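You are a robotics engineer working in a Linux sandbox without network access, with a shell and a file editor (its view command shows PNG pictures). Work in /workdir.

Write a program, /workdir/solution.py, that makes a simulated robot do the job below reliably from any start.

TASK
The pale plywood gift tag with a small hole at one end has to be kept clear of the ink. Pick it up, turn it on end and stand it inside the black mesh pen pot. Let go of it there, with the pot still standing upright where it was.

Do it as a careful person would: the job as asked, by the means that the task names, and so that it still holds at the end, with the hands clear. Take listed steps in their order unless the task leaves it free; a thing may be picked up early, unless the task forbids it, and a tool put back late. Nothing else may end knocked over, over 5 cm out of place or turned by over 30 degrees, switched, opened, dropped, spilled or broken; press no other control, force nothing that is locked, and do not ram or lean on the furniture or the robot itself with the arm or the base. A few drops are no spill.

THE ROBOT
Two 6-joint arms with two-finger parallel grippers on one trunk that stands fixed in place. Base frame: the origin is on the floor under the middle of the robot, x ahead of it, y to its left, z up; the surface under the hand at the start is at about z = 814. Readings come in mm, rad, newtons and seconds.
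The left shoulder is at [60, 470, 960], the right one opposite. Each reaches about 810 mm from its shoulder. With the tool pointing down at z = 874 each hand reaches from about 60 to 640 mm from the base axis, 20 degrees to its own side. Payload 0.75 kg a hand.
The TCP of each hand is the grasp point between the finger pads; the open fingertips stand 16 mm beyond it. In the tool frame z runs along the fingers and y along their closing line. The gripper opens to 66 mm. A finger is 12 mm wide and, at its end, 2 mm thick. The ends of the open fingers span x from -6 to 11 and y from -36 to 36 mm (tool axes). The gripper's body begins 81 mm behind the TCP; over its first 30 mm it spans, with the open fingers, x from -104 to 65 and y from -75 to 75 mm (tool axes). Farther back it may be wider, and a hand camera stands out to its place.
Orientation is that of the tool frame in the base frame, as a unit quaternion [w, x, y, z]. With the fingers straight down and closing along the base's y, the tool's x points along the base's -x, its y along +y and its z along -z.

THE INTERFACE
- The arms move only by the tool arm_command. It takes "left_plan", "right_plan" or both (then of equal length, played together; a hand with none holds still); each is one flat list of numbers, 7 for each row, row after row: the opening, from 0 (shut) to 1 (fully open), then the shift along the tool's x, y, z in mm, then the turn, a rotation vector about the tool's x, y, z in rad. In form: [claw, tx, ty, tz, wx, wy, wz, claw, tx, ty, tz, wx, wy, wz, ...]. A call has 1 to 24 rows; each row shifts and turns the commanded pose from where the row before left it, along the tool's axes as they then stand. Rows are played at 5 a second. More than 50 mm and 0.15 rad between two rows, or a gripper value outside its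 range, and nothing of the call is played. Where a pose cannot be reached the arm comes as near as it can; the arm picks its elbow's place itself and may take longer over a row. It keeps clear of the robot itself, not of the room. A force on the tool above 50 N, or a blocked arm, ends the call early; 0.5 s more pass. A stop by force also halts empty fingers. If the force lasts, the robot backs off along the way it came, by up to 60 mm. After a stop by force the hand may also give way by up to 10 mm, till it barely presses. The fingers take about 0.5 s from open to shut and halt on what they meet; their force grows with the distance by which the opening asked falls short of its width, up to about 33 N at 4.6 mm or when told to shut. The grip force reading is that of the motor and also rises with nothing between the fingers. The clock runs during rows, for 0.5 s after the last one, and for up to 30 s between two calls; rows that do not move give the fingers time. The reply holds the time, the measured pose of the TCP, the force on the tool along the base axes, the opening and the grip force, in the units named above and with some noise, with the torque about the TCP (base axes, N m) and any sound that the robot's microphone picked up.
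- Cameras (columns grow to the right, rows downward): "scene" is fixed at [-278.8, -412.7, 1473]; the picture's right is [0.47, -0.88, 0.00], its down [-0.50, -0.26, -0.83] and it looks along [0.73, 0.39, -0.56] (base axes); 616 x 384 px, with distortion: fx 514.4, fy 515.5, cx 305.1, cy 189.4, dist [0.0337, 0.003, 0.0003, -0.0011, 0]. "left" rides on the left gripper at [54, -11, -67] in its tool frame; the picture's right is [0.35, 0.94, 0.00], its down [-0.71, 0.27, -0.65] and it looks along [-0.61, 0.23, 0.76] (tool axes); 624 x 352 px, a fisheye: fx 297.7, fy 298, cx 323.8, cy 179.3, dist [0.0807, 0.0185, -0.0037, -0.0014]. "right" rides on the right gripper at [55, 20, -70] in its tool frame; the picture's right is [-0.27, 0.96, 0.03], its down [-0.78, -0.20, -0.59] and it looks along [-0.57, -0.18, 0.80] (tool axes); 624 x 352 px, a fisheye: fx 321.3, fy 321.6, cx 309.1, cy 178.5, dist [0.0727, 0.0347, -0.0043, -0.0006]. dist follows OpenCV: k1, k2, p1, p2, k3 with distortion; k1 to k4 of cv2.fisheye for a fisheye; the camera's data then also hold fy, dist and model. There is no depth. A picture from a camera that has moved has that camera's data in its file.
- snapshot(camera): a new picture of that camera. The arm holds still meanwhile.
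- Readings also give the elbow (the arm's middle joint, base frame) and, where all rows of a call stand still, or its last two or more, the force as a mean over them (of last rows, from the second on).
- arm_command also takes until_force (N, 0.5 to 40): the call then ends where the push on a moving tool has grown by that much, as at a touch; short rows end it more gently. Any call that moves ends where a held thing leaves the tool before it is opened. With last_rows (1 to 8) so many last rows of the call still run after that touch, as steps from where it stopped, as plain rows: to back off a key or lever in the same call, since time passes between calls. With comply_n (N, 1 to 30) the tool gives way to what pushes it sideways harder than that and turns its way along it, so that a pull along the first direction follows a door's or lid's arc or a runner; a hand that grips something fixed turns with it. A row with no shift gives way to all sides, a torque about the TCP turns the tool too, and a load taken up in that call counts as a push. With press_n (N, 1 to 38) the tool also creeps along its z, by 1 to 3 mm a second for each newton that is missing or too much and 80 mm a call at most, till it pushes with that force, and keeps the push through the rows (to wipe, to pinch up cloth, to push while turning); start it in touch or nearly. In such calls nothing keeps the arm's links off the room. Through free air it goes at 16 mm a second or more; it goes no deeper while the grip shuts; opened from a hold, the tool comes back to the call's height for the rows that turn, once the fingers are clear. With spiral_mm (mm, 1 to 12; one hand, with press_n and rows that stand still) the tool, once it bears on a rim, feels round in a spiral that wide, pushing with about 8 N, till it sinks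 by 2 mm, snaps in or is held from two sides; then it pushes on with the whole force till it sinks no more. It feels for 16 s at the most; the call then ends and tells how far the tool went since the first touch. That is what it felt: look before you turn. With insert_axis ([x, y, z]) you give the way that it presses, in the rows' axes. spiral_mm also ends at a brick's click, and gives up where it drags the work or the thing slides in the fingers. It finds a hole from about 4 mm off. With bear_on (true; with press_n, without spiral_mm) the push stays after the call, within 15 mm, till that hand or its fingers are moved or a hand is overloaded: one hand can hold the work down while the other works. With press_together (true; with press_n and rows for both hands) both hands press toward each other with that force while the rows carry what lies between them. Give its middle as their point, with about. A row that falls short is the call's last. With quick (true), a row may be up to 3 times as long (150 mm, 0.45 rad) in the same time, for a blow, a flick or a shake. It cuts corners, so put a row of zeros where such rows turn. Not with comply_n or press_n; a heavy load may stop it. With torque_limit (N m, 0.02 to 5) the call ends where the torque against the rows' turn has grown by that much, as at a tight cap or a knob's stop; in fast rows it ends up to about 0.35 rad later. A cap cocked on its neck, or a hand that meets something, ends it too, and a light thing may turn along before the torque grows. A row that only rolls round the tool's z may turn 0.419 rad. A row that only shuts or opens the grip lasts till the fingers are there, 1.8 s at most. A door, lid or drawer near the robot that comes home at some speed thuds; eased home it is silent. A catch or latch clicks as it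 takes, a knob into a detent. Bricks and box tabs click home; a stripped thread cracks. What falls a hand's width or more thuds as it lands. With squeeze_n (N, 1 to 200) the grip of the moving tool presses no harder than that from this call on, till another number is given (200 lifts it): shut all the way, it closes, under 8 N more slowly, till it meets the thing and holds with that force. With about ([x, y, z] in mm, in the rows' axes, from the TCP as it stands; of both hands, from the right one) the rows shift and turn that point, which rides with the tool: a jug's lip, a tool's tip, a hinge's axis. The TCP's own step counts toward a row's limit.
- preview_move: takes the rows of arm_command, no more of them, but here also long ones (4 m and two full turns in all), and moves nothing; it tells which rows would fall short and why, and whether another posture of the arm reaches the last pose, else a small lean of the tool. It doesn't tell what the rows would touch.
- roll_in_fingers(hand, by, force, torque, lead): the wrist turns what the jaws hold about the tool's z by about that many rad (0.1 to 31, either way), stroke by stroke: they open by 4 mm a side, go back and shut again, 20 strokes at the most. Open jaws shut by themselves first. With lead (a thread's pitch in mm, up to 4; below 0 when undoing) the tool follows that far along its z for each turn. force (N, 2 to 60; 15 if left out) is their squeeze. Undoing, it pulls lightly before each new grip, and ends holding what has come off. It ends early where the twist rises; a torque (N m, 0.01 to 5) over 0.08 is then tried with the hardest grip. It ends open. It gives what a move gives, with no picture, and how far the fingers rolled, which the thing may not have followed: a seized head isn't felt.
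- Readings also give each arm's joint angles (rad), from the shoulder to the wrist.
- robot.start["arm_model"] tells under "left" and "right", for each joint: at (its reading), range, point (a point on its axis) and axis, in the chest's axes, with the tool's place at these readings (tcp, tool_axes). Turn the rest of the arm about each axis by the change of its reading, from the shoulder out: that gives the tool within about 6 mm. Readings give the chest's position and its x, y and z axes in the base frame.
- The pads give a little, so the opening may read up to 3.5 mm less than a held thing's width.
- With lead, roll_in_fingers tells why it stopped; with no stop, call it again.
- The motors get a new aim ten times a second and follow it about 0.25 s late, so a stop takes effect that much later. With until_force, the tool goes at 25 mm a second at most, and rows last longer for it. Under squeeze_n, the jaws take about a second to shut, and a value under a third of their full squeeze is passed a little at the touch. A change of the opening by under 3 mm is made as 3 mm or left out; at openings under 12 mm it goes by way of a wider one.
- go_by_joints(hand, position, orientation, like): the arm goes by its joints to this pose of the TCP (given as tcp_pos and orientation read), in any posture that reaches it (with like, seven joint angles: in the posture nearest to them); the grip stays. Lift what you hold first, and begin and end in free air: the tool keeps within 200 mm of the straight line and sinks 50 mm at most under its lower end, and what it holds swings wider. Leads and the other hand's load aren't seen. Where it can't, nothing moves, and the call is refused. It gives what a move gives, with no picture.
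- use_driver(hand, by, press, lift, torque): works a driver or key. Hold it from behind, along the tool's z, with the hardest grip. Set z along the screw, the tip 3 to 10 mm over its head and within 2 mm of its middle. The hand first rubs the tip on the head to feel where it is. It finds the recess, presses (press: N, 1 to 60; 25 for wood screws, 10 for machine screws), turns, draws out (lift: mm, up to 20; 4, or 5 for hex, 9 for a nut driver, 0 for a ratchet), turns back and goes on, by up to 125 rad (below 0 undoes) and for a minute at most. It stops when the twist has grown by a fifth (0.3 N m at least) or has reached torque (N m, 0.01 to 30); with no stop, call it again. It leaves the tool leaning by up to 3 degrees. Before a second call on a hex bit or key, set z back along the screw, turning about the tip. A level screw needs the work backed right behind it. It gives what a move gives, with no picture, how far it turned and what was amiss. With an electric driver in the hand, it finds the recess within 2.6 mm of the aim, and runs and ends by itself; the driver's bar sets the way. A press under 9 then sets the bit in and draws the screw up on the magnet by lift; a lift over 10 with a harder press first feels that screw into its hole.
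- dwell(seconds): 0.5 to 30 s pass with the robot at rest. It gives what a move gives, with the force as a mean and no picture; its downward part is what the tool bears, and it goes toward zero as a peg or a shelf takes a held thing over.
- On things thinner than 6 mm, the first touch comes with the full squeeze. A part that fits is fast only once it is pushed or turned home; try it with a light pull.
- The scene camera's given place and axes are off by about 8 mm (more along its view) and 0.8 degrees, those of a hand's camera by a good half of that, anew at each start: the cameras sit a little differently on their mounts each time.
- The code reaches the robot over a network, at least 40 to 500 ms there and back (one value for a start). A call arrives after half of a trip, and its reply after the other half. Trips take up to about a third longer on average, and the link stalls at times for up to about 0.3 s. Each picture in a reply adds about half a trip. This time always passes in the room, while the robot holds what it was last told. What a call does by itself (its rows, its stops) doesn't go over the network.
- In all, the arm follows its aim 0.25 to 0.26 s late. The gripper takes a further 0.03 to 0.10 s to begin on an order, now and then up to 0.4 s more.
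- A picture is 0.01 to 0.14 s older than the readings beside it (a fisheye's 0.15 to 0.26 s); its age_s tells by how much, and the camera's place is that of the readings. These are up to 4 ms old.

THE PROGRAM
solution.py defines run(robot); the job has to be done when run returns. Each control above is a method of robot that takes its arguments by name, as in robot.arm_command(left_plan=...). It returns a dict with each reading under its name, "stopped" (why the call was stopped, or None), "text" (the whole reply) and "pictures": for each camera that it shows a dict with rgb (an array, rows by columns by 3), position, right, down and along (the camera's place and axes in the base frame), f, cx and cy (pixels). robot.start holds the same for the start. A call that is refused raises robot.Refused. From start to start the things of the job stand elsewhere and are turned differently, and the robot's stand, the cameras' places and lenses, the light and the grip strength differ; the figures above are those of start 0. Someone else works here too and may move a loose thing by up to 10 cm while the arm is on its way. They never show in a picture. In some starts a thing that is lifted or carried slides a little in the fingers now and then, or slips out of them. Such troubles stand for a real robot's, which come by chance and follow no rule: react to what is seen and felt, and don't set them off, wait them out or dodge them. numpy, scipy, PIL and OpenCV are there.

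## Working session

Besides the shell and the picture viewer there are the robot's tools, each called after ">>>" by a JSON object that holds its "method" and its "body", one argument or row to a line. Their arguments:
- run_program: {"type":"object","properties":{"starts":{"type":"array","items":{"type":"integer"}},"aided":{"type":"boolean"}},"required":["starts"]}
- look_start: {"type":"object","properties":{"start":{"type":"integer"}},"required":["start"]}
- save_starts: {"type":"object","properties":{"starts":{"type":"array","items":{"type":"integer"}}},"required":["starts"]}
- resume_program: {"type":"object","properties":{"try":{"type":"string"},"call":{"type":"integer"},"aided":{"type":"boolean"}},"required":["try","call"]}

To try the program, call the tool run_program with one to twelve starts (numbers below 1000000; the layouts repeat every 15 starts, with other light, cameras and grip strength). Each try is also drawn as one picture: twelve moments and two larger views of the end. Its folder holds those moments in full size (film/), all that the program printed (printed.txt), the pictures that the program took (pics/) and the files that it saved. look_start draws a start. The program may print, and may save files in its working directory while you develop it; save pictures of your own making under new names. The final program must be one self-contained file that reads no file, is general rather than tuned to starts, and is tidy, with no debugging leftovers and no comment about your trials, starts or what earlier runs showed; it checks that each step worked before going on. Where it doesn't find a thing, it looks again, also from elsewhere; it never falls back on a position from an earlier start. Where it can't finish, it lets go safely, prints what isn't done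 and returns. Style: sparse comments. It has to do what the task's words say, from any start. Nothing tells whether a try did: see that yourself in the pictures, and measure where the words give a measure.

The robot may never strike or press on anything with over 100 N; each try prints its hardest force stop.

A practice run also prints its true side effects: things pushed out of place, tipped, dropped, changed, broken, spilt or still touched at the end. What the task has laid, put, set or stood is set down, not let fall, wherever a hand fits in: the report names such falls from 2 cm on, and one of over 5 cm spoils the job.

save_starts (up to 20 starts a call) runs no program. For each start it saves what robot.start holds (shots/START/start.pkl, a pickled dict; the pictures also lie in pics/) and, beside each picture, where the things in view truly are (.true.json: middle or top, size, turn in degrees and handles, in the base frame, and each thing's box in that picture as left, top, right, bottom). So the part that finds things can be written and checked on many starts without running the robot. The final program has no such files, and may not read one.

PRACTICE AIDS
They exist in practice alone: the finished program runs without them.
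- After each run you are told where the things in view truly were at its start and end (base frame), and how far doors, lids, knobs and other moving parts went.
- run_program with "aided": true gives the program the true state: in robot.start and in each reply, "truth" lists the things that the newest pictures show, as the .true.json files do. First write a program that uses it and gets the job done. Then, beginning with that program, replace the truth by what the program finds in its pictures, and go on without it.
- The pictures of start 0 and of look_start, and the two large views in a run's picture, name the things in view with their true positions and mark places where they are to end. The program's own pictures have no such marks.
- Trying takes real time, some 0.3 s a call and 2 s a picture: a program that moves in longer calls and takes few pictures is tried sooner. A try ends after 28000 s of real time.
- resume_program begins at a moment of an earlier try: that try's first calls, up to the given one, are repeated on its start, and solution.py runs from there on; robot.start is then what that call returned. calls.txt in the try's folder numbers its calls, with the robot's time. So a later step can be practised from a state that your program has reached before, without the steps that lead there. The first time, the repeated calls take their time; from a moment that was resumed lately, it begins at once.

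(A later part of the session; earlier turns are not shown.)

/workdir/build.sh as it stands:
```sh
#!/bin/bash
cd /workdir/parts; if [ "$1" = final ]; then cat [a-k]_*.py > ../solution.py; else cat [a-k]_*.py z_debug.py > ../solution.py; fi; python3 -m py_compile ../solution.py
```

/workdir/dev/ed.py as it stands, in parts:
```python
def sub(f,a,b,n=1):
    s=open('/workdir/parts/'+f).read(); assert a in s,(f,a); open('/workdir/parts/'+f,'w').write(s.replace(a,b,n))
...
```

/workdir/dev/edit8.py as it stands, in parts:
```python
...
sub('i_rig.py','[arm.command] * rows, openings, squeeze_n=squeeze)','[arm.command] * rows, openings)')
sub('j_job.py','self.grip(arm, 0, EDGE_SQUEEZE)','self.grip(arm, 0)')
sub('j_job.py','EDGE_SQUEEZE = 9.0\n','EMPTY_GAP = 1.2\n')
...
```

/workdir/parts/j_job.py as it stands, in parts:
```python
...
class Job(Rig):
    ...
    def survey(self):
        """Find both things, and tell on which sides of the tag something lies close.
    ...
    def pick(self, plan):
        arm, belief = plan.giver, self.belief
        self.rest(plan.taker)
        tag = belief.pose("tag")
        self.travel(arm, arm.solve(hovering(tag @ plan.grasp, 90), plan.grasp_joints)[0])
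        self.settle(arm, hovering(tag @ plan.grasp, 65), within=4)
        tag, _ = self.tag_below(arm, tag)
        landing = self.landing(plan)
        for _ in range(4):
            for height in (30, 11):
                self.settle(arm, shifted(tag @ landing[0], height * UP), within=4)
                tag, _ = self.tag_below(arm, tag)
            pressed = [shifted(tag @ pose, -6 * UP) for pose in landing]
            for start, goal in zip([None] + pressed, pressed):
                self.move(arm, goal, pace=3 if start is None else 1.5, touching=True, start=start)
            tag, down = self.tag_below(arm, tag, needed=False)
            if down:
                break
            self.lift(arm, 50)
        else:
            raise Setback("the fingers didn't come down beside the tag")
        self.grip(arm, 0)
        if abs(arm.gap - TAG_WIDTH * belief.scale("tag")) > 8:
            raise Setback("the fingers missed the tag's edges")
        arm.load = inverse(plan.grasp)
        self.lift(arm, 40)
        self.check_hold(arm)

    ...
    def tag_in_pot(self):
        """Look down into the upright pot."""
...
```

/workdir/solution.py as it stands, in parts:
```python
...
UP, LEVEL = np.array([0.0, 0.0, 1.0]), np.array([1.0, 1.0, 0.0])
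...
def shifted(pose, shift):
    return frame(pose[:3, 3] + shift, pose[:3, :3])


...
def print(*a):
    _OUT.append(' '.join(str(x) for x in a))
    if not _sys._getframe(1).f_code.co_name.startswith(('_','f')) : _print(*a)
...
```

```bash
cd /workdir && cat parts/i_rig.py parts/z_debug.py; ls dev runs
```

```text
class Setback(Exception):
    """A step didn't work; the job can be taken up again."""


class Rig:
    """Moves the arms and takes pictures, in the frame of the belief."""

    def __init__(self, robot):
        self.robot = robot
        self.arms = {name: Arm(name, robot.start) for name in ("left", "right")}
        self.belief = Belief(self.arms, View(robot.start["pictures"]["scene"]).pose)
        self.planner = Planner(self.belief)
        for name, arm in self.arms.items():
            self.check_mount(arm, robot.start["pictures"][name])

    def check_mount(self, arm, picture):
        view = View(picture)
        view.pose = inverse(arm.pose) @ view.pose
        mount, quality = calibrate_mount(view)
        if quality > arm.mount_quality or arm.mount is None:
            arm.mount, arm.mount_quality = (mount if quality > 0.4 else view.pose), quality

    def view(self, name, picture=None, calibrate=False):
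        picture = picture or self.robot.snapshot(camera=name)["pictures"][name]
        view, arm = View(picture, name=name), self.arms.get(name)
        if arm:
            if calibrate and arm.mount_quality < 0.97:
                self.check_mount(arm, picture)
            view.pose = arm.mount
            view.hidden = finger_mask(view, arm.gap)
        view.pose = self.belief.camera(name)
        return view

    def absorb(self, reply):
        short = any("out of reach" in key for key in reply)
        for arm in self.arms.values():
            arm.read(reply)
            if short or reply["stopped"]:
                arm.command, arm.anchored = arm.pose, False
        if short or reply["stopped"]:
            raise Setback(reply["stopped"] or "a pose is out of reach")

    def play(self, arm, poses, openings=None):
        """Send commanded poses as rows, and give the arm a moment to come to rest."""
        openings = list([arm.opening] * len(poses) if openings is None else openings)
        rows = []
        for pose, opening in zip(poses + poses[-1:] * 2, openings + openings[-1:] * 2):
            start, way = arm.command, difference(pose, arm.command)
            for share in np.linspace(0, 1, int(max(norm(way[:3]) / 48, norm(way[3:]) / 0.145)) + 2)[1:]:
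                ahead = nudged(start, share * way)
                step = inverse(arm.command) @ ahead
                rows.append([opening, *step[:3, 3], *turn_vector(step[:3, :3])])
                arm.command, arm.opening = ahead, opening
        for first in range(0, len(rows), 24):
            self.absorb(self.robot.arm_command(**{arm.name + "_plan": np.ravel(rows[first:first + 24]).tolist()}))

    def move(self, arm, goal, pace=12.0, touching=False, start=None):
        """A straight move at pace mm a row. One that is meant to touch something may be stopped short."""
        start = self.belief.tool(arm) if start is None else start
        before, offsets = arm.q, self.belief.offsets(arm)
        way = difference(goal, start)
        count = int(max(norm(way[:3]) / pace, norm(way[3:]) / 0.06)) + 1
        q, lead, poses = arm.solve(start, before + offsets)[0] - offsets, arm.held(), []
        for k in range(1, count + 1):
            ahead, miss = arm.solve(nudged(start, way * k / count), q + offsets)
            if miss > 3 or np.abs(ahead - offsets - q).max() > 0.6:
                raise Setback("a pose is out of reach")
            step = (ahead - offsets - q) * count
            lead = arm.leads(step, lead)
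            if k == 1:
                poses.append(arm.chain(q + lead)[0])
            q = ahead - offsets
            poses.append(arm.chain(q + lead)[0])
        if touching:
            with suppress(Setback):
                self.play(arm, poses)
        else:
            self.play(arm, poses)
            arm.learn(before, step)

    def settle(self, arm, goal, within=2.5, pace=12.0):
        for _ in range(4):
            self.move(arm, goal, pace)
            miss = difference(goal, self.belief.tool(arm))
            if norm(miss[:2]) < within and abs(miss[2]) < 1.5 * within and norm(miss[3:]) < 0.007 * within:
                break

    def lift(self, arm, height, pace=8.0):
        """Straight up, as far as the arm's reach allows."""
        tool = self.belief.tool(arm)
        for rise in np.arange(height, 5, -10):
            if norm(apply(tool, [0, 0, -WRIST]) + rise * UP - arm.shoulder) < 601:
                return self.move(arm, shifted(tool, rise * UP), pace)

    def anchor(self, arm):
        """Rows are relative. A move by the joints to where the arm is makes the commanded pose a known one."""
        aim = arm.q + arm.lead - arm.way * arm.band / 2
        pose = arm.chain(aim)[0]
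        x, y, z, w = Rotation.from_matrix(pose[:3, :3]).as_quat().tolist()
        try:
            reply = self.robot.go_by_joints(
                hand=arm.name, position=pose[:3, 3].tolist(), orientation=[w, x, y, z], like=np.insert(aim, 2, 0).tolist())
        except self.robot.Refused:
            return
        arm.command, arm.anchored = pose, True
        self.absorb(reply)

    def grip(self, arm, gap):
        rows = max(1, int(abs(arm.gap - gap) / 8))
        openings = np.clip(np.linspace(arm.gap, gap, rows + 1)[1:] / FULL_GAP, 0, 1)
        self.play(arm, [arm.command] * rows, openings)

    def travel(self, arm, goal):
        """Go to a posture by the joints."""
        if np.abs(goal - self.belief.joints(arm)).max() < 0.05:
            return
        if not arm.anchored:
            self.anchor(arm)
        stops = self.planner.route(arm, goal)
        if stops is None:
            raise Setback("there is no clear way for the arm")
        before, offsets = arm.q, self.belief.offsets(arm)
        q, aims = before, [before + arm.held()]
        for stop in stops:
            step, q = stop - offsets - q, stop - offsets
            last, aim = aims[-1], q + arm.leads(step, arm.lead)
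            moves = [arm.chain(at)[1] @ (aim - last) for at in np.linspace(last, aim, 5)]
            count = int(max(max(norm(m[:3]) / 35, norm(m[3:]) / 0.12) for m in moves) + np.abs(step).max() * 2) + 1
            aims += list(np.linspace(last, aim, count + 1)[1:])
        easing = [aim + (aims[-2] - aim) * share for share in (0.5, 0.2, 0)]
        self.play(arm, [arm.chain(at)[0] for at in aims[1:-1] + easing])
        if np.abs(goal - self.belief.joints(arm)).max() > 0.2:
            raise Setback("the arm didn't take the posture")
        arm.learn(before, step)

    def rest(self, arm):
        if self.planner.route(arm, REST) is None:
            self.travel(self.planner.other(arm), REST)
        self.travel(arm, REST)




# ---- debug add-on ----
import pickle as _pk, traceback as _tb, sys as _sys
np.set_printoptions(precision=1, suppress=True, linewidth=200)
_LOG=[]; _S={}; _OUT=[]; _print=print
def print(*a):
    _OUT.append(' '.join(str(x) for x in a))
    if not _sys._getframe(1).f_code.co_name.startswith(('_','f')) : _print(*a)
_D=np.array([1,1,1,57.3,57.3,57.3])
def _who():
    f=_sys._getframe(2); n=[]
    while f:
        if f.f_code.co_name in Job.__dict__: n.append(f.f_code.co_name)
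        f=f.f_back
    return '/'.join(n[::-1][-2:])
def _true(k):
    for t in _S.get('truth') or []:
        if k in t['name'] and ('gift' in t['name'] or 'pen pot' in t['name']): return t
class _Spy:
    def __init__(s,r): s.r=r; s.start=r.start; s.Refused=r.Refused; _S['truth']=r.start.get('truth'); _S['n']=0
    def __getattr__(s,k):
        def f(**kw):
            try: o=getattr(s.r,k)(**kw)
            except s.r.Refused as e: print('  REFUSED',k,_who(),e); raise
            _S['n']+=1
            if k=='snapshot': _S['truth']=o.get('truth')
            else: _S['r']=o
            if o.get('stopped'): print('  STOP',_S['n'],_who(),o['stopped'])
            for l in o['text'].split('\n'):
                if 'out of reach' in l or not l.startswith(('left','right','chest','t:','taken','stop')): print('  TEXT',_S['n'],_who(),l)
            return o
        return f
def _wrap(cls,name,after):
    old=getattr(cls,name)
    def new(self,*a,**k):
        o=old(self,*a,**k); after(self,o,*a,**k); return o
    setattr(cls,name,new)
def _view(j,v,name,*a,**k):
    _LOG.append((_who(),name,{'pictures':{name:{'rgb':v.rgb}},'truth':_S.get('truth')},dict(v.__dict__),j.belief.x.copy(),{h:(j.belief.tool(a),a.gap) for h,a in j.arms.items()},{}))
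    t,p=_true('tag'),_true('pot')
    if any(w in _who() for w in ('insert','_pot','slide')) and t and p: print(f"[{len(_LOG)-1}] TRUE pot {p['centre']} {p.get('tilt')} tag {np.subtract(t['centre'],p['centre'])} tilt {t.get('tilt')} z {t.get('foot_top_z')}")
def _err(j,thing,pose):
    t=_true(thing)
    if t is None: return ''
    c=apply(pose,[0,0,-2 if thing=='tag' else -POT_HEIGHT/2*j.belief.scale('pot')]); return f"err {c-t['centre']} tilt {t.get('tilt')} yaw {t.get('yaw')}"
def _spot(j,p,thing,v,*a,**k):
    s=f'[{len(_LOG)-1}] c{_S["n"]} spot {thing} {v.name} '
    if p is None: print(s+'none'); return
    s+=f'{p[:3,3]} sc {j.belief.scale(thing):.3f} {_err(j,thing,p)}'
    if v.name!='scene' and thing=='tag':
        a=j.arms[v.name]; T=inverse(p)@j.belief.tool(a)
        if T[2,3]<120: s+=f' tips {apply(T,TIP+[0,a.gap/2,0])} {apply(T,TIP-[0,a.gap/2,0])}'
    print(s)
_oth=track_held_tag
def track_held_tag(*a,**k):
    _S['fit']=_oth(*a,**k); _S['reach']=a[-1]; return _S['fit']
_ops=pale_share
def pale_share(v,pot,sc):
    r=_ops(v,pot,sc); _OUT.append(f'PALE {r:.2f}'); _LOG[-1][-1]['pot']=pot; return r
_oh=Job.held_tag
def _nh(j,v,arm,*a,**k):
    _S['exp']=j.belief.tool(arm)@arm.load; return _oh(j,v,arm,*a,**k)
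Job.held_tag=_nh
def _held(j,f,v,arm,*a,**k):
    f=_S['fit']; exp=_S['exp']; _LOG[-1][-1]['expected']=exp; _LOG[-1][-1]['fit']=f
    p=f
    print(f'[{len(_LOG)-1}] c{_S["n"]} held {v.name} r{_S["reach"]}','none exp'+_err(j,'tag',exp) if f is None else f'd {difference(p,exp)*_D} {_err(j,"tag",p)}')
def _mv(j,o,a,goal,*x,**k):
    print(f'   move c{_S["n"]} {a.name} {_who()} miss {difference(j.belief.tool(a),goal)*_D} F {a.force} gap {a.gap} held {(a.held()*573).round()}')
def _tv(j,o,a,goal,*x,**k):
    print(f'   travel c{_S["n"]} t{_S.get("r",{}).get("t")} {a.name} {_who()} miss {(j.belief.joints(a)-goal)*57.3} gap {a.gap} held {(a.held()*573).round()}')
def _gr(j,o,a,gap,*x,**k): print(f'grip c{_S["n"]} {a.name} to {gap:.1f}: {a.gap} force {_S["r"][a.name+"_grasp_force"]}')
def _pl(P,pl,*a,**k):
    pl,st=pl
    if st: print('STROKE',st.arm.name,st.shift,round(P.room(st.start,SHUT_POINTS)),a)
    if pl is None: print('no plan'); return
    B=P.belief; H=pl.giver.chain(pl.giver_joints)[0]; held=H@inverse(pl.grasp)@pl.upright
    print(f"PLAN {pl.cost:.0f} {pl.giver.name} lean {np.degrees(np.arcsin(-pl.grasp[2,0])):.0f} along {apply(pl.grasp,TIP)[0]:.0f} room {P.room(B.pose('tag')@pl.grasp):.0f} end {pl.upright[0,2]:.0f} tilt {np.degrees(np.arccos(min(1,held[2,2]))):.0f} at {(held[:3,3]-B.pose('tag')[:3,3]).round()} pinch {np.degrees(np.arcsin(pl.pinch[0,2])):.0f} crowd {a} offs {B.x[:12]*57.3}")
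_wrap(Rig,'view',_view); _wrap(Job,'spot',_spot); _wrap(Job,'held_tag',_held); _wrap(Rig,'move',_mv); _wrap(Rig,'travel',_tv); _wrap(Rig,'grip',_gr); _wrap(Planner,'choose',_pl)
_run=run
def run(robot):
    try: _run(_Spy(robot))
    except Exception: print(_tb.format_exc()[-400:])
    finally:
        _pk.dump(_LOG,open('log.pkl','wb'))
        open('dbg.txt','w').write('\n'.join(_OUT)+'\n')
dev:
an2.py
carve.py
common.py
cycle.txt
d_tag_old.txt
ed.py
edit1.py
edit2.py
edit3.py
edit4.py
edit5.py
edit6.py
edit7.py
edit8.py
fake.py
fing.py
forces.py
hole.py
potshape.py
shape.py
sheet.py
t3.py
t4.py
t5.py
t6.py
t_any.py
t_clut.py
t_find.py
t_mount.py
t_moved.py
t_plan.py
v1.py
v2.py

runs:
002_start5
007_start1
007_start10
007_start5
008_start5
009_start5
010_start0
010_start1
010_start2
010_start5
011_start0
011_start1
011_start2
011_start5
012_start0
012_start10
012_start11
012_start12
012_start13
012_start14
012_start3
012_start4
012_start6
012_start7
012_start8
012_start9
013_start10
014_start4
015_start4
016_start0
016_start1
016_start11
016_start12
017_start10
017_start3
017_start7
018_start5
018_start8
018_start9
019_start105
019_start106
019_start107
019_start108
019_start109
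019_start110
019_start111
019_start112
020_start109
020_start112
020_start7
021_start109
021_start7
022_start109
022_start112
```

```bash
cd /workdir && cat > dev/edit9.py <<'E'
from ed import *
sub('j_job.py','''        for _ in range(4):
            for height in (30, 11):''','''        for depth in (6, 7, 8.5, 10):
            for height in (30, 11):''')
sub('j_job.py','shifted(tag @ pose, -6 * UP) for pose in landing','shifted(tag @ pose, -depth * UP) for pose in landing')
E
cat dev/ed.py; cd dev && python3 edit9.py; cd .. && ./build.sh && cd dev && OMP_NUM_THREADS=1 timeout 550 python3 fake.py 0 15 | tail -20; cd ..; cat >> solution.py <<'E'

def _run(robot):
    job = Job(robot)
    job.survey()
    print('in pot', job.tag_in_pot())
    print([l for l in _OUT if l.startswith('PALE')])
E
sed -i 's/^def _run(robot):$/def xrun(robot):/' solution.py; echo "_run=xrun" >> solution.py; tail -8 solution.py
```

```text
def sub(f,a,b,n=1):
    s=open('/workdir/parts/'+f).read(); assert a in s,(f,a); open('/workdir/parts/'+f,'w').write(s.replace(a,b,n))
def between(f,a,b,new):
    s=open('/workdir/parts/'+f).read(); i=s.index(a); j=s.index(b,i) if b else len(s); open('/workdir/parts/'+f,'w').write(s[:i]+new+s[j:])
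0 0 ok [35, 'attempt/hand_over'] 23 [380.  -6.] slid PLAN 2 left lean 6 along 0 room 42 end -1 tilt 24 at [ 50. -31. 155.] pinch 0 crowd (array([False, False, False, False]),)  ['PLAN 15 ', 'PLAN 2 l']
1 1 ok [23, 'attempt/pick'] 1 [400.  29.]  PLAN 3 left lean 6 along 0 room 27 end 1 tilt 24 at [ 35.  -0. 155.] pinch 10 crowd (array([False, False, False, False]),)  ['PLAN 3 l']
2 2 ok [26, 'attempt/insert'] 1 [434.  93.]  PLAN 6 left lean 6 along 0 room 39 end -1 tilt 24 at [ 35.   0. 155.] pinch 25 crowd (array([False, False, False, False]),)  ['PLAN 6 l']
3 3 ok [32, 'attempt/pick'] 2 [330. 117.]  PLAN 5 left lean 12 along 0 room 26 end -1 tilt 36 at [ 36.  -1. 190.] pinch 5 crowd (array([False, False, False, False]),)  ['PLAN 5 l']
4 4 ok [30, 'attempt/pick'] 1 [323.  75.]  PLAN 8 left lean 18 along -18 room 24 end 1 tilt 36 at [ 86.  -1. 190.] pinch 0 crowd (array([False, False, False, False]),)  ['PLAN 8 l']
5 5 ok [35, 'attempt/hand_over'] 1 [428.  41.]  PLAN 2 left lean 6 along 0 room 42 end -1 tilt 24 at [ 35. -61. 155.] pinch 0 crowd (array([False, False, False, False]),)  ['PLAN 2 l']
6 6 ok [40, 'attempt/insert'] 2 [433. -16.]  PLAN 3 left lean 18 along 0 room 27 end -1 tilt 24 at [ 36.  -1. 189.] pinch 0 crowd (array([False, False, False, False]),)  ['PLAN 3 l']
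7 7 ok [35, 'attempt/hand_over'] 2 [382. 143.]  PLAN 3 left lean 6 along 0 room 42 end -1 tilt 36 at [ 36. -61. 155.] pinch 0 crowd (array([False, False, False, False]),)  ['PLAN 3 l']
8 8 ok [34, 'attempt/hand_over'] 1 [456. 142.]  PLAN 5 left lean 6 along 0 room 31 end 1 tilt 36 at [ 36. -60. 155.] pinch 10 crowd (array([False, False, False, False]),)  ['PLAN 5 l']
9 9 ok [39, 'attempt/insert'] 1 [503.  22.]  PLAN 6 left lean 18 along 0 room 27 end 1 tilt 48 at [ 35.   0. 190.] pinch 0 crowd (array([False, False, False, False]),)  ['PLAN 6 l']
10 10 ok [30, 'attempt/pick'] 1 [350. -20.]  PLAN 2 left lean 12 along 0 room 29 end 1 tilt 12 at [ 36.  -1. 155.] pinch 0 crowd (array([False, False, False, False]),)  ['PLAN 2 l']
11 11 ok [23, 'attempt/pick'] 2 [351. 117.]  PLAN 5 left lean 12 along 0 room 24 end 1 tilt 36 at [ 35.  -0. 156.] pinch 5 crowd (array([False, False, False, False]),)  ['PLAN 5 l']
12 12 ok [35, 'attempt/hand_over'] 2 [331. 185.]  PLAN 5 left lean 6 along 0 room 42 end 1 tilt 48 at [ 85. -60. 156.] pinch 0 crowd (array([False, False, False, False]),)  ['PLAN 5 l']
13 13 ok [40, 'attempt/insert'] 1 [437.  23.]  PLAN 4 left lean 18 along 0 room 27 end 1 tilt 24 at [ 35. -61. 189.] pinch 0 crowd (array([False, False, False, False]),)  ['PLAN 4 l']
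14 14 ok [35, 'attempt/hand_over'] 2 [285.  94.]  PLAN 3 left lean 6 along 0 room 29 end 1 tilt 24 at [ 86. -61. 155.] pinch 0 crowd (array([False, False, False, False]),)  ['PLAN 3 l']
15 of 15 slid 1 time 23
no first plan 0
        open('dbg.txt','w').write('\n'.join(_OUT)+'\n')

def xrun(robot):
    job = Job(robot)
    job.survey()
    print('in pot', job.tag_in_pot())
    print([l for l in _OUT if l.startswith('PALE')])
_run=xrun
```

>>> {"method": "run_program", "body": {
  "starts": [20,21,22,23,24,25,26,27],
  "aided": true
}}

```text
start 20: the program ran to its end; ended at 41 s after 18 calls; force stops 0; side effects: none; picture: runs/023_start20/film.png
truly, at the start (base frame, mm): plywood gift tag middle [428.0, 41.0, 726.0], turned 156.0 degrees; pen pot middle [434.0, -177.0, 771.0], turned -48.0 degrees; wooden heart stamp middle [509.0, 198.0, 735.0], turned -59.0 degrees
truly, at the end (base frame, mm): plywood gift tag middle [428.0, 41.0, 726.0], turned 156.0 degrees; pen pot middle [434.0, -177.0, 771.0], turned -48.0 degrees; long acrylic block middle [546.0, -297.0, 736.0], turned -59.0 degrees; poppy field cling stamp middle [546.0, -297.0, 726.0], turned 121.0 degrees; stamp cleaner spray trigger middle [464.0, -574.0, 896.0], turned to -0.0 degrees (shut 0.0, open 20.0); stamp scrub pad middle [587.0, -473.0, 732.0], turned -63.0 degrees; stamp cleaner spray middle [486.0, -593.0, 831.0], turned -41.0 degrees; black ink pad lid middle [768.0, -283.0, 731.0], turned -101.0 degrees; black ink pad middle [764.0, -70.0, 736.0], turned -73.0 degrees
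truly, parts that move: stamp cleaner spray trigger turns from 0 (shut) to 20 (open) degrees: -0 at the start, -0 to -0 on the way, -0 at the end
in pot False
['PALE 0.00', 'PALE 0.00']

start 21: the program ran to its end; ended at 45 s after 19 calls; force stops 0; side effects: none; picture: runs/023_start21/film.png
truly, at the start (base frame, mm): plywood gift tag middle [433.0, -16.0, 719.0], turned 89.0 degrees; pen pot middle [348.0, -126.0, 763.0], turned -121.0 degrees; wooden heart stamp middle [448.0, 150.0, 727.0], turned -132.0 degrees; long acrylic block middle [535.0, -332.0, 728.0], turned -53.0 degrees; poppy field cling stamp middle [535.0, -332.0, 718.0], turned 127.0 degrees; grid paper middle [668.0, 44.0, 720.0], its own corners [[540.0, 251.0, 720.0], [532.0, -158.0, 720.0], [797.0, -163.0, 720.0], [805.0, 246.0, 720.0]], 100% lying open; white card strip middle [684.0, 42.0, 721.0], its own corners [[659.0, 109.0, 722.0], [654.0, -23.0, 722.0], [708.0, -25.0, 722.0], [714.0, 107.0, 722.0]], 100% lying open; folded white card base middle [686.0, 67.0, 720.0], its own corners [[639.0, 134.0, 721.0], [636.0, 2.0, 721.0], [636.0, 2.0, 720.0], [639.0, 134.0, 720.0]], 52% lying open
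truly, at the end (base frame, mm): plywood gift tag middle [433.0, -16.0, 719.0], turned 89.0 degrees; pen pot middle [348.0, -126.0, 763.0], turned -121.0 degrees; long acrylic block middle [535.0, -332.0, 728.0], turned -53.0 degrees; poppy field cling stamp middle [535.0, -332.0, 718.0], turned 127.0 degrees; wooden heart stamp middle [448.0, 150.0, 727.0], turned -132.0 degrees
truly, parts that move: stamp cleaner spray trigger turns from 0 (shut) to 20 (open) degrees: -0 at the start, -0 to -0 on the way, -0 at the end
in pot False
['PALE 0.00', 'PALE 0.00']

start 22: the program ran to its end; ended at 48 s after 19 calls; force stops 0; side effects: none; picture: runs/023_start22/film.png
truly, at the start (base frame, mm): plywood gift tag middle [382.0, 143.0, 733.0], turned 138.0 degrees; pen pot middle [323.0, -37.0, 778.0], turned 132.0 degrees; wooden heart stamp middle [386.0, 273.0, 742.0], turned -109.0 degrees; long acrylic block middle [519.0, -307.0, 743.0], turned -48.0 degrees; poppy field cling stamp middle [519.0, -308.0, 733.0], turned 132.0 degrees; grid paper middle [667.0, 79.0, 735.0], its own corners [[550.0, 295.0, 735.0], [519.0, -116.0, 735.0], [784.0, -136.0, 735.0], [816.0, 275.0, 735.0]], 100% lying open; folded white card base middle [686.0, 101.0, 735.0], its own corners [[643.0, 172.0, 736.0], [632.0, 39.0, 736.0], [632.0, 39.0, 735.0], [643.0, 172.0, 735.0]], 52% lying open; white card strip middle [683.0, 76.0, 736.0], its own corners [[662.0, 145.0, 737.0], [649.0, 12.0, 736.0], [703.0, 7.0, 737.0], [716.0, 140.0, 737.0]], 100% lying open; poppy stamp case lid middle [741.0, 267.0, 748.0], turned to -0.0 degrees (shut 0.0, open 184.0); poppy stamp case middle [741.0, 270.0, 741.0], turned -83.0 degrees
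truly, at the end (base frame, mm): plywood gift tag middle [382.0, 143.0, 733.0], turned 138.0 degrees; pen pot middle [323.0, -37.0, 778.0], turned 132.0 degrees; long acrylic block middle [519.0, -307.0, 743.0], turned -48.0 degrees; poppy field cling stamp middle [519.0, -308.0, 733.0], turned 132.0 degrees; wooden heart stamp middle [386.0, 273.0, 742.0], turned -109.0 degrees
truly, parts that move: poppy stamp case lid turns from 0 (shut) to 184 (open) degrees: -0 at the start, -0 to -0 on the way, -0 at the end; stamp cleaner spray trigger turns from 0 (shut) to 20 (open) degrees: -0 at the start, -0 to -0 on the way, -0 at the end
in pot False
['PALE 0.00', 'PALE 0.00']

start 23: the program ran to its end; ended at 46 s after 19 calls; force stops 0; side effects: none; picture: runs/023_start23/film.png
truly, at the start (base frame, mm): plywood gift tag middle [456.0, 142.0, 727.0], turned -48.0 degrees; pen pot middle [419.0, -1.0, 771.0], turned -121.0 degrees; long acrylic block middle [555.0, -267.0, 736.0], turned -32.0 degrees; poppy field cling stamp middle [555.0, -267.0, 727.0], turned 148.0 degrees; wooden heart stamp middle [385.0, 278.0, 736.0], turned -67.0 degrees
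truly, at the end (base frame, mm): plywood gift tag middle [456.0, 142.0, 727.0], turned -48.0 degrees; pen pot middle [419.0, -1.0, 771.0], turned -121.0 degrees; long acrylic block middle [555.0, -267.0, 736.0], turned -32.0 degrees; poppy field cling stamp middle [555.0, -267.0, 727.0], turned 148.0 degrees; wooden heart stamp middle [385.0, 278.0, 736.0], turned -67.0 degrees; grid paper middle [709.0, 126.0, 728.0], its own corners [[581.0, 334.0, 728.0], [572.0, -75.0, 728.0], [837.0, -81.0, 728.0], [846.0, 328.0, 728.0]], 100% lying open; white card strip middle [725.0, 124.0, 730.0], its own corners [[700.0, 191.0, 730.0], [695.0, 59.0, 730.0], [749.0, 57.0, 730.0], [754.0, 189.0, 731.0]], 100% lying open
truly, parts that move: stamp cleaner spray trigger turns from 0 (shut) to 20 (open) degrees: -0 at the start, -0 to -0 on the way, -0 at the end
in pot False
['PALE 0.00', 'PALE 0.00']

start 24: the program ran to its end; ended at 41 s after 18 calls; force stops 0; side effects: none; picture: runs/023_start24/film.png
truly, at the start (base frame, mm): plywood gift tag middle [503.0, 22.0, 805.0], turned -92.0 degrees; pen pot middle [392.0, -103.0, 855.0], turned 179.0 degrees; wooden heart stamp middle [440.0, 206.0, 815.0], turned -30.0 degrees
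truly, at the end (base frame, mm): plywood gift tag middle [503.0, 22.0, 805.0], turned -92.0 degrees; pen pot middle [392.0, -103.0, 855.0], turned 179.0 degrees; wooden heart stamp middle [440.0, 206.0, 815.0], turned -30.0 degrees
truly, parts that move: stamp cleaner spray trigger turns from 0 (shut) to 20 (open) degrees: -0 at the start, -0 to -0 on the way, -0 at the end
in pot False
['PALE 0.00', 'PALE 0.00']

start 25: the program ran to its end; ended at 44 s after 19 calls; force stops 0; side effects: none; picture: runs/023_start25/film.png
truly, at the start (base frame, mm): plywood gift tag middle [350.0, -20.0, 734.0], turned -150.0 degrees; pen pot middle [298.0, -135.0, 780.0], turned -46.0 degrees; wooden heart stamp middle [389.0, 127.0, 743.0], turned -150.0 degrees; long acrylic block middle [544.0, -384.0, 744.0], turned -101.0 degrees; poppy field cling stamp middle [544.0, -384.0, 734.0], turned 79.0 degrees; stamp scrub pad middle [488.0, -553.0, 740.0], turned -110.0 degrees; stamp cleaner spray trigger middle [513.0, -691.0, 907.0], turned to -0.0 degrees (shut 0.0, open 20.0)
truly, at the end (base frame, mm): plywood gift tag middle [350.0, -20.0, 734.0], turned -150.0 degrees; pen pot middle [298.0, -135.0, 780.0], turned -46.0 degrees; wooden heart stamp middle [389.0, 127.0, 743.0], turned -150.0 degrees; long acrylic block middle [544.0, -384.0, 744.0], turned -101.0 degrees; poppy field cling stamp middle [544.0, -384.0, 734.0], turned 79.0 degrees
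truly, parts that move: stamp cleaner spray trigger turns from 0 (shut) to 20 (open) degrees: -0 at the start, -0 to -0 on the way, -0 at the end
in pot False
['PALE 0.00', 'PALE 0.00']

start 26: the program ran to its end; ended at 45 s after 19 calls; force stops 0; side effects: none; picture: runs/023_start26/film.png
truly, at the start (base frame, mm): plywood gift tag middle [351.0, 117.0, 801.0], turned -75.0 degrees; pen pot middle [337.0, -19.0, 850.0], turned -147.0 degrees; wooden heart stamp middle [433.0, 273.0, 811.0], turned -65.0 degrees
truly, at the end (base frame, mm): plywood gift tag middle [351.0, 117.0, 801.0], turned -75.0 degrees; pen pot middle [337.0, -19.0, 850.0], turned -147.0 degrees; wooden heart stamp middle [433.0, 273.0, 811.0], turned -65.0 degrees
truly, parts that move: stamp cleaner spray trigger turns from 0 (shut) to 20 (open) degrees: -0 at the start, -0 to -0 on the way, -0 at the end
in pot False
['PALE 0.00', 'PALE 0.00']

start 27: the program ran to its end; ended at 45 s after 19 calls; force stops 0; side effects: none; picture: runs/023_start27/film.png
truly, at the start (base frame, mm): plywood gift tag middle [331.0, 185.0, 786.0], turned -156.0 degrees; pen pot middle [351.0, -38.0, 835.0], turned -48.0 degrees; wooden heart stamp middle [481.0, 266.0, 796.0], turned -91.0 degrees
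truly, at the end (base frame, mm): plywood gift tag middle [331.0, 185.0, 786.0], turned -156.0 degrees; pen pot middle [351.0, -38.0, 835.0], turned -48.0 degrees; wooden heart stamp middle [481.0, 266.0, 796.0], turned -91.0 degrees
truly, parts that move: stamp cleaner spray trigger turns from 0 (shut) to 20 (open) degrees: -0 at the start, -0 to -0 on the way, -0 at the end
in pot False
['PALE 0.00', 'PALE 0.00']
```

```bash
cd /workdir && ./build.sh && tail -3 solution.py
```

```text
    finally:
        _pk.dump(_LOG,open('log.pkl','wb'))
        open('dbg.txt','w').write('\n'.join(_OUT)+'\n')
```

>>> {"method": "run_program", "body": {
  "starts": [113,114,115,116,117,118,119,120,121,122,123,124]
}}

```text
start 113: the program ran to its end; ended at 150 s after 72 calls; force stops 0; side effects: none; picture: runs/024_start113/film.png
truly, at the start (base frame, mm): plywood gift tag middle [456.0, 142.0, 727.0], turned -48.0 degrees; pen pot middle [419.0, -1.0, 771.0], turned -121.0 degrees; wooden heart stamp middle [385.0, 278.0, 736.0], turned -67.0 degrees; long acrylic block middle [555.0, -267.0, 736.0], turned -32.0 degrees; poppy field cling stamp middle [555.0, -267.0, 727.0], turned 148.0 degrees
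truly, at the end (base frame, mm): plywood gift tag middle [422.0, -1.0, 771.0], turned -38.0 degrees; pen pot middle [419.0, -1.0, 771.0], turned -121.0 degrees; stamp cleaner spray trigger middle [587.0, -565.0, 896.0], turned to -0.0 degrees (shut 0.0, open 20.0); wooden heart stamp middle [385.0, 278.0, 736.0], turned -67.0 degrees; stamp cleaner spray middle [615.0, -573.0, 831.0], turned -16.0 degrees; stamp scrub pad middle [566.0, -444.0, 732.0], turned -100.0 degrees
truly, parts that move: stamp cleaner spray trigger turns from 0 (shut) to 20 (open) degrees: -0 at the start, -0 to -0 on the way, -0 at the end; poppy stamp case lid turns from 0 (shut) to 184 (open) degrees: -0 at the start, -0 to -0 on the way, -0 at the end; plate of the stamping platform turns from 0 (shut) to 108 (open) degrees: -0.2 at the start, -0.2 to -0.2 on the way, -0.2 at the end
Setback: the tag isn't seen where it was
The tag stands in the pen pot.

start 114: the program ran to its end; ended at 139 s after 63 calls; force stops 0; side effects: none; picture: runs/024_start114/film.png
truly, at the start (base frame, mm): plywood gift tag middle [503.0, 22.0, 805.0], turned -92.0 degrees; pen pot middle [392.0, -103.0, 855.0], turned 179.0 degrees; wooden heart stamp middle [440.0, 206.0, 815.0], turned -30.0 degrees
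truly, at the end (base frame, mm): plywood gift tag middle [392.0, -102.0, 855.0], turned -43.0 degrees; pen pot middle [392.0, -103.0, 855.0], turned 179.0 degrees; wooden heart stamp middle [440.0, 206.0, 815.0], turned -30.0 degrees; stamp cleaner spray trigger middle [637.0, -721.0, 992.0], turned to -0.0 degrees (shut 0.0, open 20.0)
truly, parts that move: stamp cleaner spray trigger turns from 0 (shut) to 20 (open) degrees: -0 at the start, -0 to -0 on the way, -0 at the end; poppy stamp case lid turns from 0 (shut) to 184 (open) degrees: -0 at the start, -0 to -0 on the way, -0 at the end; plate of the stamping platform turns from 0 (shut) to 108 (open) degrees: -0.2 at the start, -0.2 to -0.2 on the way, -0.2 at the end
The tag stands in the pen pot.

start 115: the program ran to its end; ended at 130 s after 57 calls; force stops 0; side effects: none; picture: runs/024_start115/film.png
truly, at the start (base frame, mm): plywood gift tag middle [350.0, -20.0, 734.0], turned -150.0 degrees; pen pot middle [298.0, -135.0, 780.0], turned -46.0 degrees; wooden heart stamp middle [389.0, 127.0, 743.0], turned -150.0 degrees; long acrylic block middle [544.0, -384.0, 744.0], turned -101.0 degrees; poppy field cling stamp middle [544.0, -384.0, 734.0], turned 79.0 degrees; grid paper middle [690.0, -4.0, 735.0], its own corners [[577.0, 219.0, 735.0], [532.0, -198.0, 735.0], [803.0, -228.0, 735.0], [848.0, 190.0, 735.0]], 100% lying open
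truly, at the end (base frame, mm): plywood gift tag middle [300.0, -133.0, 780.0], turned 131.0 degrees; pen pot middle [299.0, -134.0, 780.0], turned -46.0 degrees; stamp cleaner spray trigger middle [513.0, -691.0, 907.0], turned to -0.0 degrees (shut 0.0, open 20.0); long acrylic block middle [544.0, -384.0, 744.0], turned -101.0 degrees; poppy field cling stamp middle [544.0, -384.0, 734.0], turned 79.0 degrees; stamp scrub pad middle [488.0, -554.0, 740.0], turned -110.0 degrees
truly, parts that move: stamp cleaner spray trigger turns from 0 (shut) to 20 (open) degrees: -0 at the start, -0 to -0 on the way, -0 at the end; plate of the stamping platform turns from 0 (shut) to 108 (open) degrees: -0.2 at the start, -0.2 to -0.2 on the way, -0.2 at the end; poppy stamp case lid turns from 0 (shut) to 184 (open) degrees: -0 at the start, -0 to -0 on the way, -0 at the end
The tag stands in the pen pot.

start 116: the program ran to its end; ended at 291 s after 131 calls; force stops 0; side effects: pen pot was pushed out of place; tag is still touched; picture: runs/024_start116/film.png
truly, at the start (base frame, mm): plywood gift tag middle [351.0, 117.0, 801.0], turned -75.0 degrees; pen pot middle [337.0, -19.0, 850.0], turned -147.0 degrees; wooden heart stamp middle [433.0, 273.0, 811.0], turned -65.0 degrees
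truly, at the end (base frame, mm): plywood gift tag middle [354.0, 46.0, 925.0], turned -120.0 degrees; pen pot middle [347.0, 16.0, 864.0], turned -153.0 degrees; wooden heart stamp middle [433.0, 273.0, 811.0], turned -65.0 degrees; grid paper middle [735.0, 80.0, 802.0], its own corners [[611.0, 318.0, 802.0], [568.0, -131.0, 802.0], [859.0, -158.0, 802.0], [901.0, 291.0, 802.0]], 100% lying open; white card strip middle [752.0, 76.0, 804.0], its own corners [[730.0, 152.0, 804.0], [714.0, 7.0, 804.0], [773.0, 0.0, 805.0], [790.0, 145.0, 805.0]], 100% lying open; folded white card base middle [756.0, 104.0, 803.0], its own corners [[710.0, 182.0, 804.0], [696.0, 36.0, 804.0], [696.0, 36.0, 803.0], [710.0, 182.0, 803.0]], 52% lying open
truly, parts that move: stamp cleaner spray trigger turns from 0 (shut) to 20 (open) degrees: -0 at the start, -0 to -0 on the way, -0 at the end; poppy stamp case lid turns from 0 (shut) to 184 (open) degrees: -0 at the start, -0 to -0 on the way, -0 at the end
Setback: the tag isn't seen where it was
Setback: stopped in row 7 (left hand): the held thing left the tool; the commanded pose is now the measured one
Setback: the pot wasn't seen under the tag
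Setback: the pot has moved
Setback: the pot can't be reached
Setback: the pot can't be reached
Setback: the pot can't be reached
Setback: the pot can't be reached
Setback: the pot can't be reached
Setback: the pot can't be reached
Setback: the pot can't be reached
Setback: the pot can't be reached
Not done: the tag isn't known to stand in the pen pot.
The right hand couldn't be withdrawn: a pose is out of reach

start 117: the program ran to its end; ended at 177 s after 75 calls; force stops 0; side effects: none; picture: runs/024_start117/film.png
truly, at the start (base frame, mm): plywood gift tag middle [330.0, 186.0, 786.0], turned -156.0 degrees; pen pot middle [351.0, -38.0, 835.0], turned -48.0 degrees; wooden heart stamp middle [481.0, 266.0, 796.0], turned -91.0 degrees
truly, at the end (base frame, mm): plywood gift tag middle [353.0, -35.0, 835.0], turned 150.0 degrees; pen pot middle [351.0, -38.0, 835.0], turned -48.0 degrees; stamp cleaner spray trigger middle [646.0, -610.0, 971.0], turned to -0.0 degrees (shut 0.0, open 20.0); wooden heart stamp middle [481.0, 266.0, 796.0], turned -91.0 degrees; stamp scrub pad middle [589.0, -433.0, 791.0], turned -43.0 degrees
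truly, parts that move: stamp cleaner spray trigger turns from 0 (shut) to 20 (open) degrees: -0 at the start, -0 to -0 on the way, -0 at the end; poppy stamp case lid turns from 0 (shut) to 184 (open) degrees: -0 at the start, -0 to -0 on the way, -0 at the end
Setback: the tag isn't seen where it was
The tag stands in the pen pot.

start 118: the program ran to its end; ended at 132 s after 61 calls; force stops 0; side effects: none; picture: runs/024_start118/film.png
truly, at the start (base frame, mm): plywood gift tag middle [437.0, 23.0, 711.0], turned -109.0 degrees; pen pot middle [358.0, -213.0, 755.0], turned 15.0 degrees; wooden heart stamp middle [458.0, 156.0, 720.0], turned -71.0 degrees; stamp cleaner spray trigger middle [504.0, -638.0, 877.0], turned to -0.0 degrees (shut 0.0, open 20.0); long acrylic block middle [580.0, -364.0, 721.0], turned -87.0 degrees; poppy field cling stamp middle [579.0, -364.0, 711.0], turned 93.0 degrees; stamp scrub pad middle [534.0, -528.0, 717.0], turned -99.0 degrees; stamp cleaner spray middle [524.0, -658.0, 814.0], turned -45.0 degrees; black ink pad lid middle [723.0, -330.0, 716.0], turned -101.0 degrees; sponge middle [704.0, -488.0, 725.0]
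truly, at the end (base frame, mm): plywood gift tag middle [358.0, -212.0, 755.0], turned -49.0 degrees; pen pot middle [358.0, -213.0, 755.0], turned 15.0 degrees; stamp cleaner spray trigger middle [504.0, -638.0, 877.0], turned to -0.0 degrees (shut 0.0, open 20.0)
truly, parts that move: stamp cleaner spray trigger turns from 0 (shut) to 20 (open) degrees: -0 at the start, -0 to -0 on the way, -0 at the end; poppy stamp case lid turns from 0 (shut) to 184 (open) degrees: -0 at the start, -0 to -0 on the way, -0 at the end; plate of the stamping platform turns from 0 (shut) to 108 (open) degrees: -0.2 at the start, -0.2 to -0.2 on the way, -0.2 at the end
The tag stands in the pen pot.

start 119: the program ran to its end; ended at 140 s after 56 calls; force stops 0; side effects: none; picture: runs/024_start119/film.png
truly, at the start (base frame, mm): plywood gift tag middle [285.0, 94.0, 738.0], turned 3.0 degrees; pen pot middle [340.0, -126.0, 783.0], turned -152.0 degrees; wooden heart stamp middle [448.0, 139.0, 747.0], turned -142.0 degrees; long acrylic block middle [580.0, -357.0, 748.0], turned -117.0 degrees; poppy field cling stamp middle [580.0, -357.0, 738.0], turned 63.0 degrees; black ink pad middle [725.0, -115.0, 748.0], turned -71.0 degrees; grid paper middle [662.0, 28.0, 739.0], its own corners [[540.0, 243.0, 739.0], [517.0, -172.0, 739.0], [785.0, -187.0, 739.0], [808.0, 228.0, 739.0]], 100% lying open
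truly, at the end (base frame, mm): plywood gift tag middle [340.0, -123.0, 783.0], turned -39.0 degrees; pen pot middle [340.0, -126.0, 783.0], turned -152.0 degrees; stamp cleaner spray trigger middle [458.0, -662.0, 909.0], turned to -0.0 degrees (shut 0.0, open 20.0); long acrylic block middle [580.0, -357.0, 748.0], turned -117.0 degrees; poppy field cling stamp middle [580.0, -357.0, 738.0], turned 63.0 degrees; stamp cleaner spray middle [484.0, -677.0, 844.0], turned -30.0 degrees
truly, parts that move: stamp cleaner spray trigger turns from 0 (shut) to 20 (open) degrees: -0 at the start, -0 to -0 on the way, -0 at the end; poppy stamp case lid turns from 0 (shut) to 184 (open) degrees: -0 at the start, -0 to -0 on the way, -0 at the end; plate of the stamping platform turns from 0 (shut) to 108 (open) degrees: -0.2 at the start, -0.2 to -0.2 on the way, -0.2 at the end
The tag stands in the pen pot.

start 120: the program ran to its end; ended at 207 s after 82 calls; force stops 0; side effects: none; picture: runs/024_start120/film.png
truly, at the start (base frame, mm): plywood gift tag middle [395.0, -38.0, 817.0], turned -155.0 degrees; pen pot middle [272.0, -187.0, 867.0], turned -6.0 degrees; wooden heart stamp middle [434.0, 182.0, 827.0], turned -89.0 degrees
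truly, at the end (base frame, mm): plywood gift tag middle [272.0, -187.0, 867.0], turned 173.0 degrees; pen pot middle [272.0, -187.0, 867.0], turned -6.0 degrees; long acrylic block middle [590.0, -361.0, 827.0], turned -85.0 degrees; poppy field cling stamp middle [590.0, -362.0, 816.0], turned 95.0 degrees; wooden heart stamp middle [434.0, 182.0, 827.0], turned -89.0 degrees; stamp cleaner spray trigger middle [566.0, -707.0, 1007.0], turned to -0.0 degrees (shut 0.0, open 20.0); stamp scrub pad middle [561.0, -553.0, 822.0], turned -81.0 degrees; wheat ear cling stamp middle [688.0, 297.0, 822.0], turned 10.0 degrees
truly, parts that move: stamp cleaner spray trigger turns from 0 (shut) to 20 (open) degrees: -0 at the start, -0 to -0 on the way, -0 at the end; poppy stamp case lid turns from 0 (shut) to 184 (open) degrees: -0 at the start, -0 to -0 on the way, -0 at the end
The tag stands in the pen pot.

start 121: the program ran to its end; ended at 143 s after 60 calls; force stops 0; side effects: none; picture: runs/024_start121/film.png
truly, at the start (base frame, mm): plywood gift tag middle [400.0, 29.0, 787.0], turned -22.0 degrees; pen pot middle [471.0, -103.0, 835.0], turned 29.0 degrees; wooden heart stamp middle [386.0, 162.0, 796.0], turned -64.0 degrees
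truly, at the end (base frame, mm): plywood gift tag middle [473.0, -104.0, 835.0], turned -48.0 degrees; pen pot middle [471.0, -103.0, 835.0], turned 29.0 degrees; wooden heart stamp middle [386.0, 162.0, 796.0], turned -64.0 degrees; long acrylic block middle [650.0, -405.0, 797.0], turned -32.0 degrees; poppy field cling stamp middle [650.0, -405.0, 786.0], turned 148.0 degrees
truly, parts that move: plate of the stamping platform turns from 0 (shut) to 108 (open) degrees: -0.2 at the start, -0.2 to -0.2 on the way, -0.2 at the end; poppy stamp case lid turns from 0 (shut) to 184 (open) degrees: -0 at the start, -0 to -0 on the way, -0 at the end
The tag stands in the pen pot.

start 122: the program ran to its end; ended at 143 s after 63 calls; force stops 0; side effects: none; picture: runs/024_start122/film.png
truly, at the start (base frame, mm): plywood gift tag middle [434.0, 93.0, 797.0], turned 31.0 degrees; pen pot middle [501.0, -51.0, 846.0], turned -116.0 degrees; wooden heart stamp middle [386.0, 268.0, 807.0], turned -96.0 degrees
truly, at the end (base frame, mm): plywood gift tag middle [505.0, -47.0, 846.0], turned -47.0 degrees; pen pot middle [501.0, -51.0, 846.0], turned -116.0 degrees; wooden heart stamp middle [386.0, 268.0, 807.0], turned -96.0 degrees; stamp cleaner spray trigger middle [660.0, -638.0, 983.0], turned to -0.0 degrees (shut 0.0, open 20.0); long acrylic block middle [638.0, -309.0, 807.0], turned -64.0 degrees; poppy field cling stamp middle [638.0, -310.0, 797.0], turned 116.0 degrees
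truly, parts that move: stamp cleaner spray trigger turns from 0 (shut) to 20 (open) degrees: -0 at the start, -0 to -0 on the way, -0 at the end; poppy stamp case lid turns from 0 (shut) to 184 (open) degrees: -0 at the start, -0 to -0 on the way, -0 at the end
The tag stands in the pen pot.

start 123: the program ran to its end; ended at 133 s after 57 calls; force stops 0; side effects: none; picture: runs/024_start123/film.png
truly, at the start (base frame, mm): plywood gift tag middle [330.0, 117.0, 710.0], turned -176.0 degrees; pen pot middle [386.0, -14.0, 753.0], turned -101.0 degrees; wooden heart stamp middle [380.0, 256.0, 719.0], turned -65.0 degrees
truly, at the end (base frame, mm): plywood gift tag middle [389.0, -9.0, 753.0], turned 144.0 degrees; pen pot middle [387.0, -13.0, 753.0], turned -101.0 degrees; stamp cleaner spray trigger middle [503.0, -617.0, 874.0], turned to -0.0 degrees (shut 0.0, open 20.0); wooden heart stamp middle [380.0, 256.0, 719.0], turned -65.0 degrees; stamp scrub pad middle [467.0, -471.0, 715.0], turned -53.0 degrees; long acrylic block middle [504.0, -310.0, 719.0], turned -57.0 degrees; poppy field cling stamp middle [504.0, -310.0, 710.0], turned 123.0 degrees
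truly, parts that move: stamp cleaner spray trigger turns from 0 (shut) to 20 (open) degrees: -0 at the start, -0 to -0 on the way, -0 at the end; poppy stamp case lid turns from 0 (shut) to 184 (open) degrees: -0 at the start, -0 to -0 on the way, -0 at the end; plate of the stamping platform turns from 0 (shut) to 108 (open) degrees: -0.2 at the start, -0.2 to -0.2 on the way, -0.2 at the end
The tag stands in the pen pot.

start 124: the program ran to its end; ended at 213 s after 92 calls; force stops 0; side effects: none; picture: runs/024_start124/film.png
truly, at the start (base frame, mm): plywood gift tag middle [323.0, 76.0, 714.0], turned -17.0 degrees; pen pot middle [345.0, -32.0, 758.0], turned -131.0 degrees; long acrylic block middle [531.0, -215.0, 723.0], turned -119.0 degrees; poppy field cling stamp middle [531.0, -215.0, 714.0], turned 61.0 degrees; stamp cleaner spray trigger middle [532.0, -463.0, 879.0], turned to -0.0 degrees (shut 0.0, open 20.0); wooden heart stamp middle [351.0, 223.0, 723.0], turned -126.0 degrees; stamp scrub pad middle [603.0, -361.0, 719.0], turned -99.0 degrees; stamp cleaner spray middle [547.0, -488.0, 816.0], turned -59.0 degrees
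truly, at the end (base frame, mm): plywood gift tag middle [343.0, -32.0, 758.0], turned 146.0 degrees; pen pot middle [345.0, -32.0, 758.0], turned -131.0 degrees; stamp cleaner spray trigger middle [532.0, -463.0, 879.0], turned to -0.0 degrees (shut 0.0, open 20.0); stamp cleaner spray middle [547.0, -488.0, 816.0], turned -59.0 degrees; wooden heart stamp middle [351.0, 223.0, 723.0], turned -126.0 degrees
truly, parts that move: stamp cleaner spray trigger turns from 0 (shut) to 20 (open) degrees: -0 at the start, -0 to -0 on the way, -0 at the end; poppy stamp case lid turns from 0 (shut) to 184 (open) degrees: -0 at the start, -0 to -0 on the way, -0 at the end
Setback: the tag isn't seen where it was
The tag stands in the pen pot.
```

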